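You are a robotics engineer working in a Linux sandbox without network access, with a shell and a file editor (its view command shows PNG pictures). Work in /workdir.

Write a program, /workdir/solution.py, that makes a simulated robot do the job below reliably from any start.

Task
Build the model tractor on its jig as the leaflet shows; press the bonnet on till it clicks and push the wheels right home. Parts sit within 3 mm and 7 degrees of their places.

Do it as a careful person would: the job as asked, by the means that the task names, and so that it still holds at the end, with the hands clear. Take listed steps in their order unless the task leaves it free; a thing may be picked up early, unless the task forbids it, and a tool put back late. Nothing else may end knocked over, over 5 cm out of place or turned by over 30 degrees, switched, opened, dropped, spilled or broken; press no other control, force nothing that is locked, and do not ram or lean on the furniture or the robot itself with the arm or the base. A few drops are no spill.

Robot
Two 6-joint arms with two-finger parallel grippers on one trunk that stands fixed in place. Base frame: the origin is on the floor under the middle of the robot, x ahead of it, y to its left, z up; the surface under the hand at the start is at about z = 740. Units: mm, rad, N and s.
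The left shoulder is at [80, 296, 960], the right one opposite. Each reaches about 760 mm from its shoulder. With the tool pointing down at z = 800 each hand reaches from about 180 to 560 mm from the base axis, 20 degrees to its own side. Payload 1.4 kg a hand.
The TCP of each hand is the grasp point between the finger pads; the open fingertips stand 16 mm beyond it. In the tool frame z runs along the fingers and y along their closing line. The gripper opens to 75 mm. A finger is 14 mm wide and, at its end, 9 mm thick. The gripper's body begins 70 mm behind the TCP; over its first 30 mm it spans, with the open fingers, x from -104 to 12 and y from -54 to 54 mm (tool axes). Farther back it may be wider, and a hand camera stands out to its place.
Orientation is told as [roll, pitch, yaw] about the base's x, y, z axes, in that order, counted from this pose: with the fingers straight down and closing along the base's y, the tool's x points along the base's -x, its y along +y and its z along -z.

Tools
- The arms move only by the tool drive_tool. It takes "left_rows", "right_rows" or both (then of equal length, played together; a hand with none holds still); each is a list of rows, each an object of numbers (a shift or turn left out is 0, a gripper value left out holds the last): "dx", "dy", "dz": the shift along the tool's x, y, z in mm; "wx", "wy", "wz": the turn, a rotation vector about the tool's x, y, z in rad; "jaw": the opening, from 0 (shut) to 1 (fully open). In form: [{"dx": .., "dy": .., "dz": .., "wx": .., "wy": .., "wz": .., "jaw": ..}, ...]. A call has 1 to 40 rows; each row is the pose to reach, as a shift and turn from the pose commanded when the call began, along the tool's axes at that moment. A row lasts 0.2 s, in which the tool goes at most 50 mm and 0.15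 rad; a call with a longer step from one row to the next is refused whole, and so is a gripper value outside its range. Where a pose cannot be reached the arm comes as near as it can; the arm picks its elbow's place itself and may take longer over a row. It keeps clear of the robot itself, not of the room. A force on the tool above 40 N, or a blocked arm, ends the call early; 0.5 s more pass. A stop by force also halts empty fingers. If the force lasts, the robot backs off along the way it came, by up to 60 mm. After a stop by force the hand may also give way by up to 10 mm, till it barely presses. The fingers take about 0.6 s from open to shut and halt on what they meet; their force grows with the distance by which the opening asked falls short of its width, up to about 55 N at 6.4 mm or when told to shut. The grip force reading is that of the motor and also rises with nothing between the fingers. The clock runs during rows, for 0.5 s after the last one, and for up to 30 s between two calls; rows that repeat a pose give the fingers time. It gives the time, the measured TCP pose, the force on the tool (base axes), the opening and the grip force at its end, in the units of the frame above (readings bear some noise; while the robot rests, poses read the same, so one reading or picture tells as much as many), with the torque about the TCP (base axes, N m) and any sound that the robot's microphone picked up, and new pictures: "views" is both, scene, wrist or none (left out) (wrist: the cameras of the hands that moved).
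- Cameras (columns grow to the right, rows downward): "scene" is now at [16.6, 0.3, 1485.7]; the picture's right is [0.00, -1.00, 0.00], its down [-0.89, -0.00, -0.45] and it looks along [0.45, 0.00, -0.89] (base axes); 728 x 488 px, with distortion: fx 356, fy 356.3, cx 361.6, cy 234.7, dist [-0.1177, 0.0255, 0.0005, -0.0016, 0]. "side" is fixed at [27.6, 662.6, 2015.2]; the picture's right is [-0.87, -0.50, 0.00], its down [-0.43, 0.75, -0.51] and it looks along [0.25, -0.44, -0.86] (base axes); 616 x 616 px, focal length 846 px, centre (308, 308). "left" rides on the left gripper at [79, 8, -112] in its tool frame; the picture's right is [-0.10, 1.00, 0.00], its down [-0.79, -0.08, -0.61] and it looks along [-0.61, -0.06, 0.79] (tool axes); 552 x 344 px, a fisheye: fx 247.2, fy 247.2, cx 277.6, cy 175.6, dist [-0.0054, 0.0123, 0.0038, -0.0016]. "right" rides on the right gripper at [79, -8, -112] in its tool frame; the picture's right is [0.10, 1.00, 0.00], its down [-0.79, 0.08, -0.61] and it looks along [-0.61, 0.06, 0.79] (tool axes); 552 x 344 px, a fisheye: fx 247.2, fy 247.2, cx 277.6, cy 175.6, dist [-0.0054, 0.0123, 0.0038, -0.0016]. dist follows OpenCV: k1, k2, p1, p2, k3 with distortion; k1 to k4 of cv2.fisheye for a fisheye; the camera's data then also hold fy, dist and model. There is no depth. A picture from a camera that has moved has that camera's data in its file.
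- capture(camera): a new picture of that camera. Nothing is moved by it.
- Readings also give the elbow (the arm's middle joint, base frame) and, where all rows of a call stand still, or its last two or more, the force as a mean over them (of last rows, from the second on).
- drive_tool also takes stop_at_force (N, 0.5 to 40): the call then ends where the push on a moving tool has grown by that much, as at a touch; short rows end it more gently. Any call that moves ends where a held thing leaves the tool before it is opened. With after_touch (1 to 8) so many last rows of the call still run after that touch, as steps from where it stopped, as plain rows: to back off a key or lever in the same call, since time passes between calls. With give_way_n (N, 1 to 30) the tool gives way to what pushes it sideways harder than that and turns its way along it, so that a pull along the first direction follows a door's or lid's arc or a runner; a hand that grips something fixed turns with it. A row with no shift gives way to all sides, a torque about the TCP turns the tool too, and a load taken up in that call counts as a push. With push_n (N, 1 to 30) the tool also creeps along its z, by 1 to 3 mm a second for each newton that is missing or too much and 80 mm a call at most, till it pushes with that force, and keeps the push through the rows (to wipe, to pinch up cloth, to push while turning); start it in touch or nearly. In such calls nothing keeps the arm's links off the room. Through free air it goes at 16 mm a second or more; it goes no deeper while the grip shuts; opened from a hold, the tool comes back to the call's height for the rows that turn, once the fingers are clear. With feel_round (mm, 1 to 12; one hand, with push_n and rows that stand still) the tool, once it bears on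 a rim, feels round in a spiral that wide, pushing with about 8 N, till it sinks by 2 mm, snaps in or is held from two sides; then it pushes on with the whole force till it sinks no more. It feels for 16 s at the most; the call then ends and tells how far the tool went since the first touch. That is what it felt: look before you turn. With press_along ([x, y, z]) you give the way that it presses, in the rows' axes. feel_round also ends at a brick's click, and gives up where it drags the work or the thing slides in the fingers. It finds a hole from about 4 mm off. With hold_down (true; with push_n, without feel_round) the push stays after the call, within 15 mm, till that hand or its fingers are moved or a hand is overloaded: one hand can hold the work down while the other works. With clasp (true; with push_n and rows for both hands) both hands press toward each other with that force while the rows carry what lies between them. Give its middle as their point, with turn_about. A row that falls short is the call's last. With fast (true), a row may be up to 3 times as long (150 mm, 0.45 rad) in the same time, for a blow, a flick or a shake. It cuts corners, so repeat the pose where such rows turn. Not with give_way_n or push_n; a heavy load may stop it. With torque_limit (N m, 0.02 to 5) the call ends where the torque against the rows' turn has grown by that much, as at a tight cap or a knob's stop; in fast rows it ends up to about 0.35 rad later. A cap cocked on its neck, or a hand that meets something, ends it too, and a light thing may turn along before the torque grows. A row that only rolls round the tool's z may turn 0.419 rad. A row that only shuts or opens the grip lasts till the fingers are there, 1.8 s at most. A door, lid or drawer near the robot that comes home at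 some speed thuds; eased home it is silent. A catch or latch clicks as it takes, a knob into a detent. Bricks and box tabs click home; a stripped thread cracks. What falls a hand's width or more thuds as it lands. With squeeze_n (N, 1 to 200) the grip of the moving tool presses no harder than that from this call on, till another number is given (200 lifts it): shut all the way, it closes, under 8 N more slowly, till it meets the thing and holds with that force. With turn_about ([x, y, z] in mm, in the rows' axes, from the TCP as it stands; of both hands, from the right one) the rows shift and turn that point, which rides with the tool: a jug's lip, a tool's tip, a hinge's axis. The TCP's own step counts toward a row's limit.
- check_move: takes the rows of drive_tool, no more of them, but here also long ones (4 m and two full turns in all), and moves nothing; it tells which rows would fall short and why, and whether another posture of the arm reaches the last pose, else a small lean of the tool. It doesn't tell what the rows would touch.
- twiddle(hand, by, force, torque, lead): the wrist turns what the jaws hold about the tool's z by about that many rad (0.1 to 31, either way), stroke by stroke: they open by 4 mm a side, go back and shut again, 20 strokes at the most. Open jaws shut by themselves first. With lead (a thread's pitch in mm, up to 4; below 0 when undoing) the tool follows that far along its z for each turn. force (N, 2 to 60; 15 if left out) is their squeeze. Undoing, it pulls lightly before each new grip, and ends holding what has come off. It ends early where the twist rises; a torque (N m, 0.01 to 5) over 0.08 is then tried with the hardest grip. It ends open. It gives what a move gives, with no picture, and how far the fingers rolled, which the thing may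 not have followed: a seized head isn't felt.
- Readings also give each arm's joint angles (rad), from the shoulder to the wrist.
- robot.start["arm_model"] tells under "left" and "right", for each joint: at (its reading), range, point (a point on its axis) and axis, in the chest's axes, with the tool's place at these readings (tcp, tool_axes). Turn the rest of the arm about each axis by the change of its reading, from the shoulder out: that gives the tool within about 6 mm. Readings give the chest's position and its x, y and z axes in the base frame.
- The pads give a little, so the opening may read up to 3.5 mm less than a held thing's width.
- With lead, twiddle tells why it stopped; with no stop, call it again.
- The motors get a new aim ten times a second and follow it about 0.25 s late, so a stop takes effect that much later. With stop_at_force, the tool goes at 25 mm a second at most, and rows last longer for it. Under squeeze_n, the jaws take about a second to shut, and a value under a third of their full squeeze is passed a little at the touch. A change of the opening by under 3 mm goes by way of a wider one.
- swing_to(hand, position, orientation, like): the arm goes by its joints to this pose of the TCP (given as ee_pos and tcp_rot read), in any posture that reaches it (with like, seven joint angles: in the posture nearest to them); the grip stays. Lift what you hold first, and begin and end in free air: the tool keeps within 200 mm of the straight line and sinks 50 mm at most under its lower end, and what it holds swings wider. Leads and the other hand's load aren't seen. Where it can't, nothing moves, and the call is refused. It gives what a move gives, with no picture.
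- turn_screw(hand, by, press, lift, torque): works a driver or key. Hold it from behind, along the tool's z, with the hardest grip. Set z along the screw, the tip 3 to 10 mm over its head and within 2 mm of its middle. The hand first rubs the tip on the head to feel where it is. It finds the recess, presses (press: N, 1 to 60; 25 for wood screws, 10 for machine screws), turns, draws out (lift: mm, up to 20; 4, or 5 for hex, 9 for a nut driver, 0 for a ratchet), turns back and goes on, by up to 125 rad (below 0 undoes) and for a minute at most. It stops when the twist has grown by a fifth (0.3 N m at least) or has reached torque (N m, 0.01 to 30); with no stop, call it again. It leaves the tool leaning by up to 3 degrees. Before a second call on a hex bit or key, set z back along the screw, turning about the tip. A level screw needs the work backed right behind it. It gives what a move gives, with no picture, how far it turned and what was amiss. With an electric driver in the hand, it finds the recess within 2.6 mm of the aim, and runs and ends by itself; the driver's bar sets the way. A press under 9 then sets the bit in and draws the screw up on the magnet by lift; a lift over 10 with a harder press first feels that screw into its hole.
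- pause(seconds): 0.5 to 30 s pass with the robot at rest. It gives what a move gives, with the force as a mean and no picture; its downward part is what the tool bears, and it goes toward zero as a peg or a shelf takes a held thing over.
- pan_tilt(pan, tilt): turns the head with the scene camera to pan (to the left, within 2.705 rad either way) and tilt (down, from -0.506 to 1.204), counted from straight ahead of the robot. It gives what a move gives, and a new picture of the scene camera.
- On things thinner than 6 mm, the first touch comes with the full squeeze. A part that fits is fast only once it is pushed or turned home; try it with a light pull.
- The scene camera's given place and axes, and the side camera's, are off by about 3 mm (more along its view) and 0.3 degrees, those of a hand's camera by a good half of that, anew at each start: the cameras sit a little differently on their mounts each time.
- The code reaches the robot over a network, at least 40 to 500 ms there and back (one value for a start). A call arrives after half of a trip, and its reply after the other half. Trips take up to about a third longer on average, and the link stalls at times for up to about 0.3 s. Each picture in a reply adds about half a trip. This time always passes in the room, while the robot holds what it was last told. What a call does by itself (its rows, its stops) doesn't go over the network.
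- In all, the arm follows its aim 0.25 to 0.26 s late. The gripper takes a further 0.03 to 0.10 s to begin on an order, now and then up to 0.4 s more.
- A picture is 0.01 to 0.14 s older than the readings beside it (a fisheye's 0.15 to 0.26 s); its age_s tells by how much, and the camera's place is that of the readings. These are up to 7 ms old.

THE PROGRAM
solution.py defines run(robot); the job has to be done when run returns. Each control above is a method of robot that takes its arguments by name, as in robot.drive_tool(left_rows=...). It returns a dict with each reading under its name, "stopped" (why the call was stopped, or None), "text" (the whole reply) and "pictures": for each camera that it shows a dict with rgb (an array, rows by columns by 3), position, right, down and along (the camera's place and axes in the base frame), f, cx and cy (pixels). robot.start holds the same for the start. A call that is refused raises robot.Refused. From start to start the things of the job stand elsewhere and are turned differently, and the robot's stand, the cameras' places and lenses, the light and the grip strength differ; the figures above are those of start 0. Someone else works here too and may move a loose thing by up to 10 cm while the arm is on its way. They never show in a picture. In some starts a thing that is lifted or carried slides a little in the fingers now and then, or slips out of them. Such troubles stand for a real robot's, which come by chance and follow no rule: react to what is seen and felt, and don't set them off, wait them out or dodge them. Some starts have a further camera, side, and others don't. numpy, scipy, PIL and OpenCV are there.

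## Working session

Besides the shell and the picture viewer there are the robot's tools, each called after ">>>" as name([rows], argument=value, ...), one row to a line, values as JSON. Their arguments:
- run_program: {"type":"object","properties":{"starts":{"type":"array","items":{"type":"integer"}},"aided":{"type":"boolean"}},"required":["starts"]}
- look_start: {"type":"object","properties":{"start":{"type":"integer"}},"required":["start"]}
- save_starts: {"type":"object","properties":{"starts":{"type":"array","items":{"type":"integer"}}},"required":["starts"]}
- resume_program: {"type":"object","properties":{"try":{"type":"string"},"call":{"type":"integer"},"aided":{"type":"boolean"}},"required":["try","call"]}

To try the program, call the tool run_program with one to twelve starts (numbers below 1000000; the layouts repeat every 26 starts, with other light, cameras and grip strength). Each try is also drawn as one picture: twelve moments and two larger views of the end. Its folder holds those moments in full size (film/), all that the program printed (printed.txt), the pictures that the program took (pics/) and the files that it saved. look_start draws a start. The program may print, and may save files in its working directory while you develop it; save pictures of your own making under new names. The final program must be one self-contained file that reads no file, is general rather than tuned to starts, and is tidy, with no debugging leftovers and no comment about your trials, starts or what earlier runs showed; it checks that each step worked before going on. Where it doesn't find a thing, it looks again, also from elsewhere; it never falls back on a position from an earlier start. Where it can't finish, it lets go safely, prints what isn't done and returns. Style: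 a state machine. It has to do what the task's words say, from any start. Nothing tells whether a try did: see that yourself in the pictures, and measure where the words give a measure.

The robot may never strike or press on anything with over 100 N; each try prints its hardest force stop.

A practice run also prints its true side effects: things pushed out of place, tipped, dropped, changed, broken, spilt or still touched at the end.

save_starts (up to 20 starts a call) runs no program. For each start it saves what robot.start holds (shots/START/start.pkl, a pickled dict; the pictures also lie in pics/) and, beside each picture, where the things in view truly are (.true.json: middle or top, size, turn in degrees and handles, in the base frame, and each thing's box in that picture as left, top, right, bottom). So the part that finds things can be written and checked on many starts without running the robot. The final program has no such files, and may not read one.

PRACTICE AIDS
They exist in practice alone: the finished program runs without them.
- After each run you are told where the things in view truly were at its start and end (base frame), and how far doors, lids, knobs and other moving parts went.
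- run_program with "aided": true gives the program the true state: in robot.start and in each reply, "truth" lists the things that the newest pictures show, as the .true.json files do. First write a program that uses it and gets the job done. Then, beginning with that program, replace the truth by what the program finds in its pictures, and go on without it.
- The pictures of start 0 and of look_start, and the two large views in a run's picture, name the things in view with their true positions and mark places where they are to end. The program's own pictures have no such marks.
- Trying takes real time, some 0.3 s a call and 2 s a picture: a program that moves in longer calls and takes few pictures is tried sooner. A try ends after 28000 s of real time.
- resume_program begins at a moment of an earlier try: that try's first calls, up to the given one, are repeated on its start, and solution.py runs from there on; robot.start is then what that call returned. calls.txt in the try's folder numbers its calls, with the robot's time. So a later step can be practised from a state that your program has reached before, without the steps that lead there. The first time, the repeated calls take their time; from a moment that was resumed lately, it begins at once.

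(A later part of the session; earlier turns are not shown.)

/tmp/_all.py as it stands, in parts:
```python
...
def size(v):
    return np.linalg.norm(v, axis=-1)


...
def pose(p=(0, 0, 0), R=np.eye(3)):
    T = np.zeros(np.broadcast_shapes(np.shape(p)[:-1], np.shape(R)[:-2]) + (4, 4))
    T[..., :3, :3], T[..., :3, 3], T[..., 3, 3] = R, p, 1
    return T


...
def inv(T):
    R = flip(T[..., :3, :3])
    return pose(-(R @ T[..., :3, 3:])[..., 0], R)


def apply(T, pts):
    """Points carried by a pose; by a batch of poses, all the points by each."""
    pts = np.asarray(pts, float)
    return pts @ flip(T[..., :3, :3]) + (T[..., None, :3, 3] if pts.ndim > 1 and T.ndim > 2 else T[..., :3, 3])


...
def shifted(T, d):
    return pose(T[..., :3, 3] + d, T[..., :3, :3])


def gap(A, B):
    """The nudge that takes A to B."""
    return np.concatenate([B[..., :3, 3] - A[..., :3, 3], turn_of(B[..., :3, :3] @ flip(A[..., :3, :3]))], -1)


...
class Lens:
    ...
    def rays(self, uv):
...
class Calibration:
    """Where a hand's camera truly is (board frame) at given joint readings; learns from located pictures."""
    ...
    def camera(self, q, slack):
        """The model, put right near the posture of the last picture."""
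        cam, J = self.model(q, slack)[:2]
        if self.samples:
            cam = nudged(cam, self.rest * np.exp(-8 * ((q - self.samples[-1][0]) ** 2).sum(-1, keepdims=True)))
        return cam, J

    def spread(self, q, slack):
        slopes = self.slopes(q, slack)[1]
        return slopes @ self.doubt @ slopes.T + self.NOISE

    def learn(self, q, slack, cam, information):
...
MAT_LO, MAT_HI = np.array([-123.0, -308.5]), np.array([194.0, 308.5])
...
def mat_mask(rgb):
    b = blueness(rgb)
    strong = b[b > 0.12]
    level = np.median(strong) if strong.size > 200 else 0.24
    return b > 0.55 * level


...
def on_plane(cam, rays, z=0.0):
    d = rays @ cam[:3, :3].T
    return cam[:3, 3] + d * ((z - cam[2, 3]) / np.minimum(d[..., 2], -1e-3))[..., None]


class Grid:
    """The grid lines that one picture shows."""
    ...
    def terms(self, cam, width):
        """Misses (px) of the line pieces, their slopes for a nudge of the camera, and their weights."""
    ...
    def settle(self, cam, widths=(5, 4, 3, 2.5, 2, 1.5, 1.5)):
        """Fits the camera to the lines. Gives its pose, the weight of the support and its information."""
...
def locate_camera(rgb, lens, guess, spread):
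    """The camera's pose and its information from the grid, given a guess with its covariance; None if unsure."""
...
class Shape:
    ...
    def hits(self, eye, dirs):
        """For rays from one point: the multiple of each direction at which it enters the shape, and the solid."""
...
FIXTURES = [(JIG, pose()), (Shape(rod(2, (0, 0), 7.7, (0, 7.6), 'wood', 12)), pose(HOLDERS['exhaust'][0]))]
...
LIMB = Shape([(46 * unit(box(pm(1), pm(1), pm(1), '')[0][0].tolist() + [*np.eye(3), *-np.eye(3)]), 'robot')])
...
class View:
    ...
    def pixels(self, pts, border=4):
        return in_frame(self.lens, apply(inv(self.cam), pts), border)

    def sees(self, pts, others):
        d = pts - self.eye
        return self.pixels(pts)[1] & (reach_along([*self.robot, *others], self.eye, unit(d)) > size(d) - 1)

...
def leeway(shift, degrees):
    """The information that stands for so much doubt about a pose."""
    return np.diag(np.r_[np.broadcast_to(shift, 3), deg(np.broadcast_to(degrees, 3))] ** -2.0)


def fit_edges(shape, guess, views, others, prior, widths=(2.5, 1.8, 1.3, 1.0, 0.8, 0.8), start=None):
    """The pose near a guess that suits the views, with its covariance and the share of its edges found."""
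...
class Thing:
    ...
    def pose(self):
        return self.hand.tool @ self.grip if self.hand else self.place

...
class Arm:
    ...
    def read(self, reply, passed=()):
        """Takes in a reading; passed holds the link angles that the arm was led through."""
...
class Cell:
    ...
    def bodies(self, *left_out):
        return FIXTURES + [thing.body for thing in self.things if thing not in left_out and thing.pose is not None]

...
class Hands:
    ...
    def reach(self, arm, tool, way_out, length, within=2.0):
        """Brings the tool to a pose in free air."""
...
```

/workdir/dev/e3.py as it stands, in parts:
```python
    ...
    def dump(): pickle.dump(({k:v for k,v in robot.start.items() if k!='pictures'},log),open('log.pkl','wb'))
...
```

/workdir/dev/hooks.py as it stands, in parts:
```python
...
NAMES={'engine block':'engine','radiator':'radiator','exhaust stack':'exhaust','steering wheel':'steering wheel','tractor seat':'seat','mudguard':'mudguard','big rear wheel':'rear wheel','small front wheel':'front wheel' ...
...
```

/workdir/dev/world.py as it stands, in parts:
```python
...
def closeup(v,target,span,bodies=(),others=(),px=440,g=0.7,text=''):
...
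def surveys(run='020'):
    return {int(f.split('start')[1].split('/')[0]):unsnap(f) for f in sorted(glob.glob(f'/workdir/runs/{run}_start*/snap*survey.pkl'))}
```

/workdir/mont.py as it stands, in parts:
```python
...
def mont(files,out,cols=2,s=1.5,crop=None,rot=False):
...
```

```bash
cd /workdir && cat >> dev/world.py <<'EOF'
def relocated(run='020'):
    S=surveys(run); f=f'/workdir/dev/cams{run}.pkl'
    if not os.path.exists(f):
        D={}
        for s,c in S.items():
            for a in c.arms:
                vs=[(i,v) for i,v in enumerate(c.views) if v.arm is a and v.trust==1]; k=Calibration(a.chain,a.mount,c.board)
                for (i,v),(q,sl,cam,w) in zip(vs,a.calibration.samples):
                    r=locate_camera(v.rgb,v.lens,k.camera(q,sl)[0],k.spread(q,sl))
                    if r: k.learn(q,sl,*r); D[s,i]=k.camera(q,sl)[0]
                D[s,a.side]=(k.terms,k.doubt,k.samples,k.rest)
        pickle.dump(D,open(f,'wb'))
    D=pickle.load(open(f,'rb'))
    for s,c in S.items():
        for a in c.arms: k=a.calibration; k.terms,k.doubt,k.samples,k.rest=D[s,a.side]
        for i,v in enumerate(c.views):
            if (s,i) in D: M=D[s,i]@inv(v.cam); v.cam=D[s,i]; v.eye=v.cam[:3,3]; n=0 if v.arm.side=='left' else 9; v.robot=[(sh,M@T if n<=j<n+9 else T) for j,(sh,T) in enumerate(v.robot)]
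            else: v.trust=0.05
    return S
EOF
cat > dev/t.py <<'EOF'
exec(open('/workdir/dev/world.py').read())
S=relocated(); ims=[]
for s in (52,57,62,64,68,76):
    c=S[s]
    for v in c.views:
        if hasattr(v,'of'): ims.append(closeup(v,apply(v.of.pose,v.of.shape.middle),max(70,2.4*v.of.shape.radius),px=132,g=1,text=str(s)))
mont(ims,'v/a.png',14,1)
EOF
python3 dev/t.py
```

```text
(no output)
```

View /workdir/v/a.png

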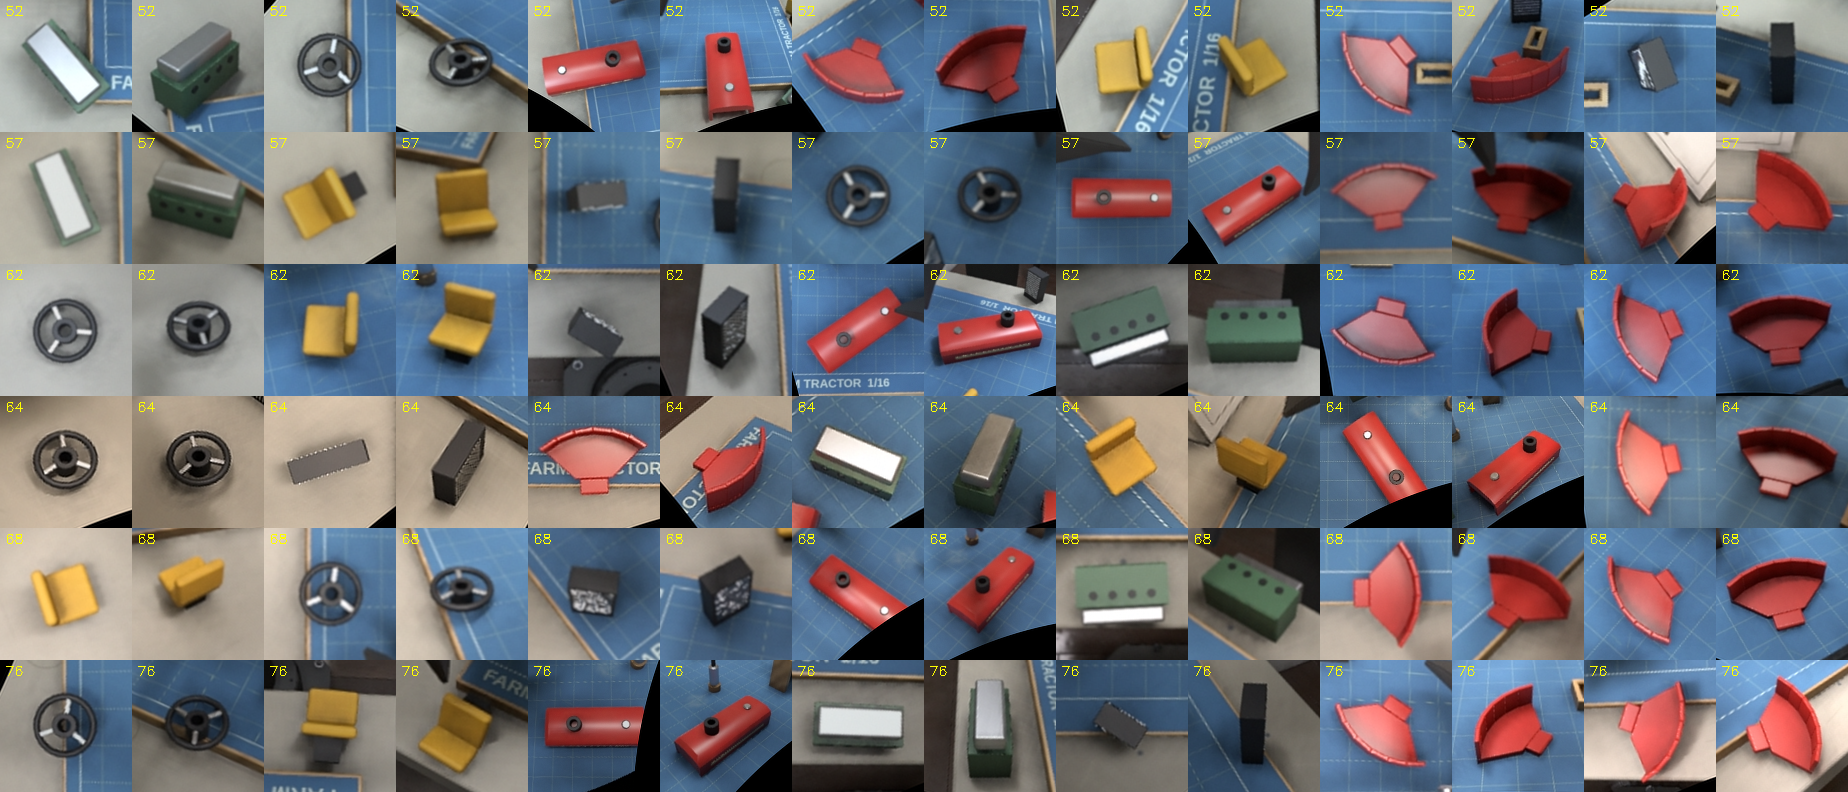

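```bash
cd /workdir && cat > dev/t.py <<'EOF'
exec(open('/workdir/dev/world.py').read())
S=relocated(); ims=[]
np.set_printoptions(precision=2)
for s,c in S.items():
    for name,vs in [('h',[c.head_view])]+[(a.side[0],[v for v in c.views if v.arm is a]) for a in c.arms]:
        M=[];Tb=[]
        for v in vs:
            m=mat_mask(v.rgb); M.append(np.median(v.rgb[m],0))
            pts=np.array([(x,y,-10) for x in range(-100,200,10) for y in list(range(-450,-330,10))+list(range(330,450,10))],float); pts=pts[v.sees(pts,c.bodies())]
            if len(pts)>30: uv=v.pixels(pts)[0].astype(int); Tb.append(np.median(v.rgb[uv[:,1],uv[:,0]],0))
        M=np.array(M); L=np.log(M); Tb=np.log(np.array(Tb)+1e-9) if Tb else L*np.nan
        print(s,name,'mat',np.median(M,0).round(),'sd int %.2f'%L.mean(1).std(),'sd chroma',(L-L.mean(1,keepdims=True)).std(0),'table/mat',np.exp(np.median(Tb,0)-np.median(L,0)))
EOF
python3 dev/t.py
```

```text
52 h mat [ 86. 123. 155.] sd int 0.00 sd chroma [0. 0. 0.] table/mat [1.95 1.28 0.92]
52 l mat [ 81. 125. 168.] sd int 0.05 sd chroma [0.01 0.   0.  ] table/mat [2.26 1.5  1.06]
52 r mat [ 84. 126. 166.] sd int 0.07 sd chroma [0.01 0.   0.01] table/mat [1.84 1.23 0.87]
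55 h mat [108. 155. 196.] sd int 0.00 sd chroma [0. 0. 0.] table/mat [1.88 1.26 0.9 ]
55 l mat [ 72. 108. 142.] sd int 0.09 sd chroma [0.01 0.   0.01] table/mat [2.28 1.52 1.07]
55 r mat [ 86. 120. 153.] sd int 0.04 sd chroma [0. 0. 0.] table/mat [1.78 1.22 0.88]
57 h mat [115. 163. 204.] sd int 0.00 sd chroma [0. 0. 0.] table/mat [1.9  1.29 0.92]
57 l mat [ 77. 112. 142.] sd int 0.09 sd chroma [0.01 0.   0.01] table/mat [2.06 1.37 0.98]
57 r mat [ 84. 119. 151.] sd int 0.10 sd chroma [0.   0.   0.01] table/mat [2.22 1.49 1.06]
58 h mat [ 98. 136. 174.] sd int 0.00 sd chroma [0. 0. 0.] table/mat [1.96 1.3  0.94]
58 l mat [ 82. 122. 165.] sd int 0.10 sd chroma [0.01 0.   0.01] table/mat [2.16 1.45 1.05]
58 r mat [ 98. 138. 179.] sd int 0.06 sd chroma [0. 0. 0.] table/mat [1.87 1.25 0.89]
62 h mat [101. 153. 206.] sd int 0.00 sd chroma [0. 0. 0.] table/mat [1.91 1.27 0.91]
62 l mat [ 80. 120. 162.] sd int 0.11 sd chroma [0.01 0.01 0.01] table/mat [2.25 1.51 1.08]
62 r mat [ 74. 121. 170.] sd int 0.08 sd chroma [0.01 0.   0.01] table/mat [2.18 1.44 1.02]
64 h mat [ 95. 129. 155.] sd int 0.00 sd chroma [0. 0. 0.] table/mat [1.91 1.27 0.9 ]
64 l mat [ 88. 120. 146.] sd int 0.06 sd chroma [0.01 0.   0.01] table/mat [2.03 1.37 0.98]
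64 r mat [ 97. 128. 152.] sd int 0.04 sd chroma [0. 0. 0.] table/mat [1.98 1.35 0.96]
68 h mat [ 99. 142. 181.] sd int 0.00 sd chroma [0. 0. 0.] table/mat [1.93 1.28 0.91]
68 l mat [ 85. 120. 154.] sd int 0.08 sd chroma [0.01 0.   0.01] table/mat [2.32 1.54 1.11]
68 r mat [ 88. 130. 170.] sd int 0.05 sd chroma [0.01 0.   0.01] table/mat [1.96 1.29 0.91]
72 h mat [ 88. 120. 141.] sd int 0.00 sd chroma [0. 0. 0.] table/mat [2.03 1.36 0.96]
72 l mat [ 78. 109. 130.] sd int 0.07 sd chroma [0. 0. 0.] table/mat [2.22 1.48 1.04]
72 r mat [ 77. 106. 130.] sd int 0.09 sd chroma [0. 0. 0.] table/mat [2.28 1.53 1.11]
73 h mat [120. 162. 197.] sd int 0.00 sd chroma [0. 0. 0.] table/mat [1.88 1.28 0.92]
73 l mat [ 96. 132. 161.] sd int 0.13 sd chroma [0.01 0.   0.01] table/mat [2.25 1.53 1.1 ]
73 r mat [132. 188. 238.] sd int 0.04 sd chroma [0. 0. 0.] table/mat [1.75 1.19 0.86]
76 h mat [105. 142. 181.] sd int 0.00 sd chroma [0. 0. 0.] table/mat [1.94 1.31 0.94]
76 l mat [ 68.  99. 130.] sd int 0.08 sd chroma [0.01 0.   0.01] table/mat [2.34 1.54 1.08]
76 r mat [112. 154. 197.] sd int 0.15 sd chroma [0.01 0.   0.01] table/mat [2.11 1.42 1.03]
```

```bash
cd /workdir && cat > dev/t21.py <<'EOF'
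exec(open('/workdir/dev/world.py').read())
S=relocated(); from collections import defaultdict
D=defaultdict(list); rng=np.random.default_rng(0)
for s,c in S.items():
    good=[]
    for t,tr in zip(c.things[1:],[t for t in c.truth if t['name'] in NAMES and 'chassis' not in t['name']]):
        ok=tr.get('tilt',0)<3 or t.kind=='mudguard' and abs(tr['tilt']-90)<2
        if ok:
            f=fit_edges(t.shape,t.place,[v for v in c.views if v.trust==1],c.bodies(t),leeway((1,1,0.5),(1,1,2))); t.place=f.pose; ok=f.share>0.5
        t.ok=ok
    for v in c.views:
        if v.trust<1: continue
        rgb=cv2.GaussianBlur(v.rgb.astype(np.float32),(0,0),0.7)*(np.array([85,122,158])/np.median(v.rgb[mat_mask(v.rgb)],0))
        vv,uu=np.mgrid[0:344:2,0:552:2]; rays=v.lens.rays(np.stack([uu,vv],-1).reshape(-1,2).astype(float)); d=rays@v.cam[:3,:3].T
        p=on_plane(v.cam,rays); reach=size(p-v.eye); lab=np.full(len(d),'?',dtype='U8')
        bey=np.maximum(MAT_LO-p[:,:2],p[:,:2]-MAT_HI).max(1); lab[bey<-4]='mat'; lab[(bey>15)&(p[:,0]>-150)&(p[:,0]<200)&(np.abs(p[:,1])<480)]='table'; lab[(p[:,0]<-220)&(np.abs(p[:,1])<400)]='floor'
        for sh,T,ok in [(*b,True) for b in FIXTURES+v.robot]+[(*t.body,getattr(t,'ok',True)) for t in c.things]:
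            if not ok: sh=LIMB; T=pose(apply(T,(0,0,15)))
            r,so=sh.hits(apply(inv(T),v.eye),d@T[:3,:3]); m=r<reach; reach[m]=r[m]; lab[m]=np.array(sh.paints)[so[m]] if sh is not LIMB else '?'
        lab[size(np.stack([uu,vv],-1).reshape(-1,2)-v.lens.c)>262]='?'; lab=lab.reshape(vv.shape)
        for k in np.unique(lab):
            m=cv2.erode((lab==k).astype(np.uint8),np.ones((3,3),np.uint8))>0; px=rgb[::2,::2][m]
            if k!='?' and len(px): D[k].append(px[rng.permutation(len(px))[:300]])
D={k:np.vstack(v) for k,v in D.items()}; pickle.dump(D,open('dev/colours.pkl','wb'))
EOF
time python3 dev/t21.py; cat > dev/t22.py <<'EOF'
exec(open('/workdir/dev/world.py').read())
D=pickle.load(open('dev/colours.pkl','rb')); ims=[]
def feats(c):
    c=c/np.array([1.0,1.0,1.0]); s=c.mean(-1)+10; a=(c[...,0]-(c[...,1]+c[...,2])/2)/s/1.5; b=(c[...,1]-c[...,2])*0.866/s/1.5
    return a,b,np.log(s)
for k,c in D.items():
    a,b,l=feats(c); h=np.degrees(np.arctan2(b,a)); sa=np.hypot(a,b); h0=np.degrees(np.arctan2(b.mean(),a.mean())); h=(h-h0+180)%360-180+h0; P=(1,5,50,95,99)
    print('%-7s'%k,len(c),'hue',np.percentile(h,P).round(),'sat',(100*np.percentile(sa,P)).round(),'val',np.percentile(c.mean(1),P).round())
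    im=np.full((260,460,3),255,np.uint8); i=np.random.permutation(len(c))[:4000]
    cv2.line(im,(0,160),(230,160),(220,220,220)); cv2.line(im,(70,0),(70,260),(220,220,220))
    for j in i:
        col=tuple(map(int,np.clip(c[j,::-1]*0.9,0,255))); cv2.circle(im,(int(70+a[j]*140),int(160-b[j]*140)),1,col,-1); cv2.circle(im,(int(240+sa[j]*200),int(255-min(c[j].mean(),255))),1,col,-1)
    cv2.putText(im,k,(5,15),0,0.5,(0,0,0)); cv2.rectangle(im,(240,0),(459,255),(200,200,200)); ims.append(im)
mont(ims,'v/a.png',4,1)
EOF
python3 dev/t22.py
```

```text
black   18619 hue [-181. -149.  -76.   36.   71.] sat [ 0.  1.  2. 17. 33.] val [ 11.  20.  63.  97. 110.]
grey    34405 hue [-310. -224. -155. -132.  -75.] sat [0. 1. 3. 7. 9.] val [ 33.  51. 122. 194. 215.]
grille  2526 hue [-322. -321. -145.   35.   37.] sat [ 1.  3.  8. 20. 26.] val [ 44.  51.  75. 114. 137.]
hole    186 hue [-155. -148.    1.   32.   76.] sat [ 1.  3. 16. 47. 63.] val [  2.   2.  15. 122. 146.]
mat     65400 hue [-155. -153. -151. -149. -148.] sat [20. 27. 32. 34. 35.] val [ 50.  81. 123. 152. 166.]
red     45263 hue [-151.   -8.    2.    4.   12.] sat [ 14.  25.  68.  88. 103.] val [ 23.  37. 104. 169. 195.]
robot   65400 hue [-143. -127.   32.  165.  210.] sat [ 0.  1.  3. 12. 29.] val [  6.  15.  49. 175. 236.]
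steel   14224 hue [-328. -324. -151.   15.   28.] sat [ 0.  1.  3. 27. 31.] val [ 63.  80. 153. 284. 299.]
table   56014 hue [28. 32. 40. 49. 71.] sat [ 3.  5.  7.  9. 11.] val [ 71. 113. 171. 209. 225.]
wood    24657 hue [-5. 24. 33. 40. 58.] sat [ 3.  8. 21. 31. 40.] val [ 14.  27.  65. 158. 183.]
yellow  9800 hue [36. 37. 40. 43. 50.] sat [41. 46. 55. 67. 71.] val [ 54.  63. 134. 183. 195.]
floor   23158 hue [-106.   -2.   26.   51.   78.] sat [ 1.  1. 10. 22. 25.] val [ 13.  17.  49. 106. 134.]
green   7115 hue [ 85. 105. 156. 185. 196.] sat [ 6.  8. 15. 20. 22.] val [ 19.  24.  46.  92. 115.]
real	1m46.873s
user	2m9.743s
sys	0m0.452s
```

View /workdir/v/a.png

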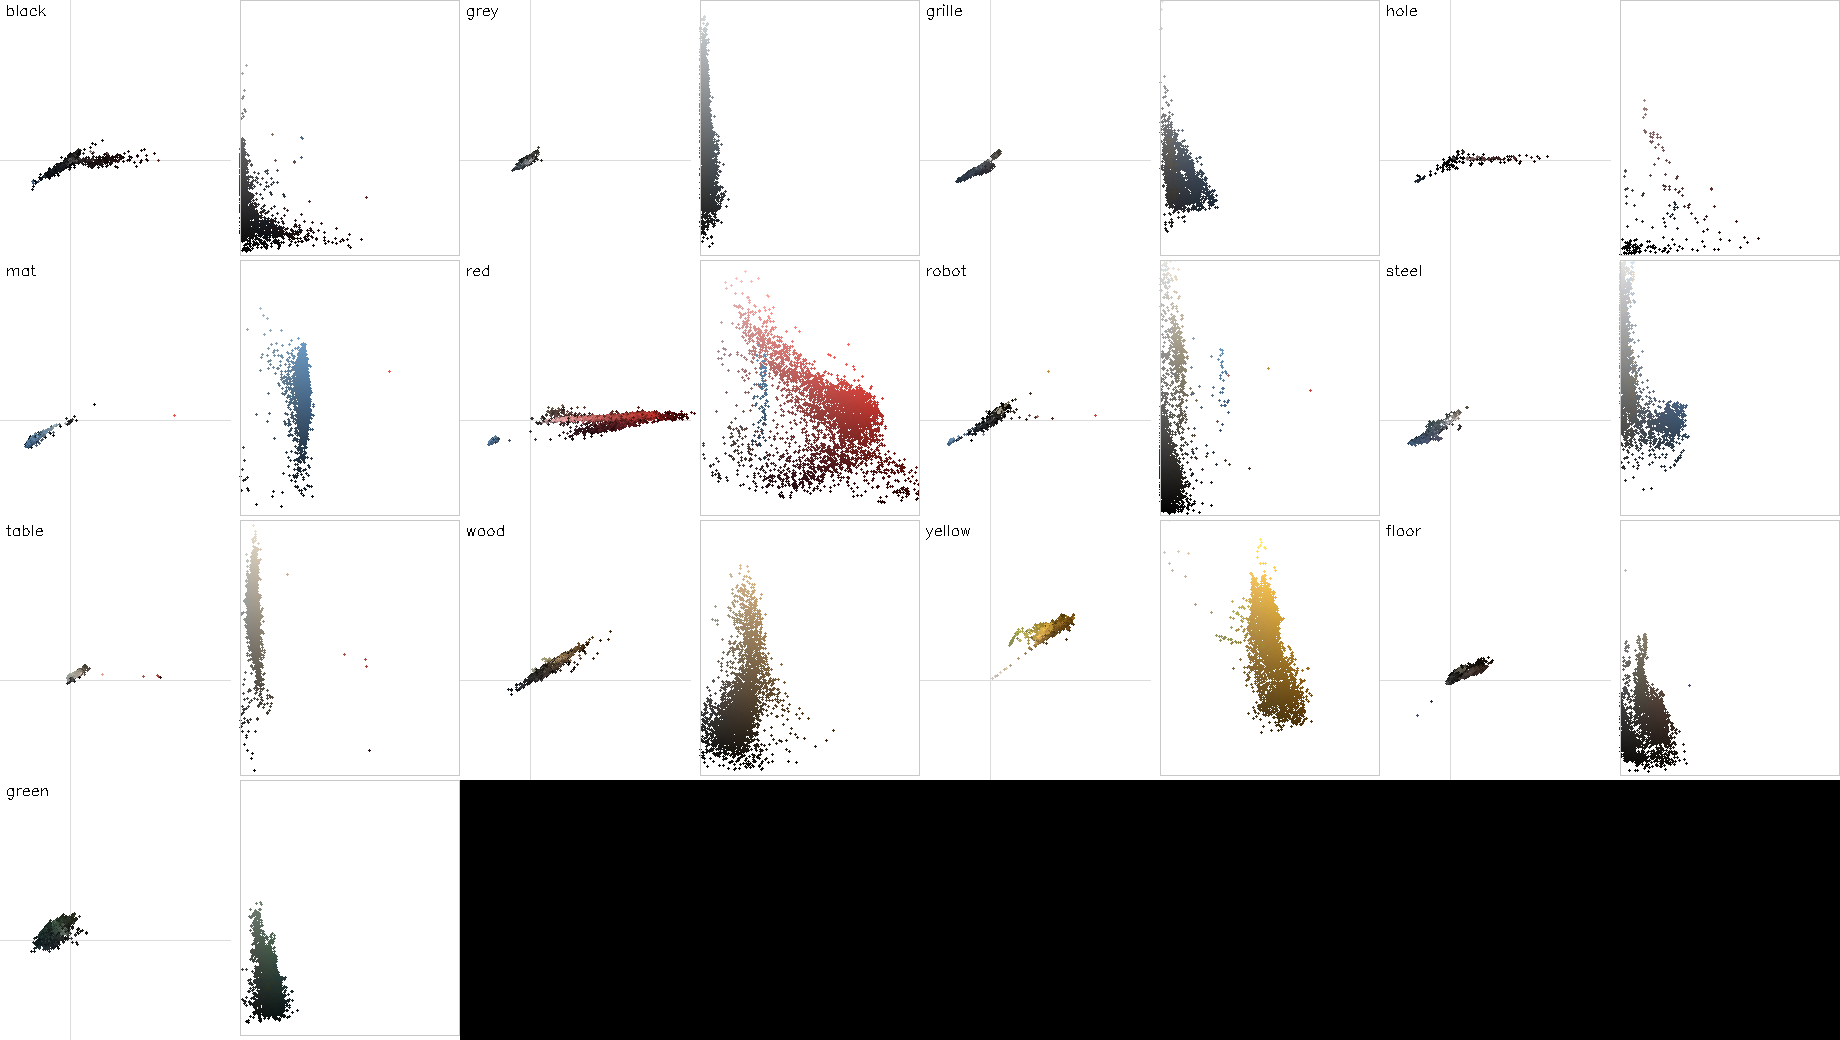

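```bash
cd /workdir && cat > dev/t.py <<'EOF'
exec(open('/workdir/dev/world.py').read())
S=relocated(); ims=[]
for s,c in S.items():
    v=c.head_view; g=Grid(v.rgb,v.lens); t0=time.time()
    best=max((g.settle(shifted(v.cam,(i,j,k)),(3,2.5,2,2,1.5,1.5,1.5,1.2,1.2)) for i in (0,) for j in (0,) for k in (-8,0,8)),key=lambda f:f[1])
    print(s,len(g.rays),round(best[1]),len(g.terms(best[0],1.5)[0]),gap(v.cam,best[0])[:3],np.degrees(gap(v.cam,best[0])[3:]),'vs reading',gap(inv(c.B)@c.board@v.cam,best[0])[:3],np.sqrt(np.diag(np.linalg.inv(best[2])))[:3],'%.2f'%(time.time()-t0))
    if s in (52,58,73):
        for cam in (v.cam,best[0]):
            v.cam=cam; v.eye=cam[:3,3]; ims.append(closeup(v,(30,0,0),680,[c.chassis.body]+[t.body for t in c.things if 'wheel' in t.kind or t.kind=='exhaust'],px=900,g=0.9)[220:680])
mont(ims,'v/a.png',2,1)
EOF
python3 dev/t.py
```

```text
52 2840 2320 2660 [-0.2  1.8 -3.9] [-0.1 -0.1  0. ] vs reading [-4.3  1.4  4.9] [1.1 1.1 0.8] 0.05
55 1925 1463 1744 [ 2.9  1.3 -3.5] [-0.2  0.2  0.1] vs reading [-2.   4.4  3.2] [1.6 1.9 1.2] 0.04
57 3067 2528 2830 [-0.2 -1.4 -4.1] [ 0.1 -0.1  0.1] vs reading [-0.   1.3  1.3] [0.9 1.1 0.7] 0.07
58 2458 1952 2229 [ 0.  -2.7 -7.5] [ 0.2 -0.2  0.1] vs reading [-2.  -1.1  4.4] [1.  1.4 0.9] 0.05
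62 1551 1087 1337 [ 1.6  2.8 -3.7] [-0.1 -0.  -0.2] vs reading [ 1.4 -0.2 -2.3] [1.7 2.  1.6] 0.03
64 2281 1854 2140 [ 1.8 -0.7 -5.6] [ 0.1 -0.  -0. ] vs reading [ 0.8 -0.6 -0.6] [1.1 1.3 0.8] 0.04
68 3003 2462 2752 [ 5.7 -2.5 -2.7] [0.1 0.2 0.1] vs reading [2.9 2.9 4.6] [0.8 1.  0.7] 0.05
72 2180 1745 2005 [-3.8  0.6 -8.4] [ 0.  -0.4 -0.1] vs reading [ 1.1  1.9 -3.5] [1.3 1.7 1. ] 0.04
73 2021 1515 1836 [ 0.9  7.4 -4.7] [-0.2 -0.1 -0.6] vs reading [-5.9 -1.7  3.9] [1.7 1.7 1.2] 0.04
76 2210 1712 1987 [-0.6 -0.7 -6.5] [ 0.  -0.2  0. ] vs reading [ 1.3  1.7 -2.4] [1.1 1.4 1. ] 0.04
```

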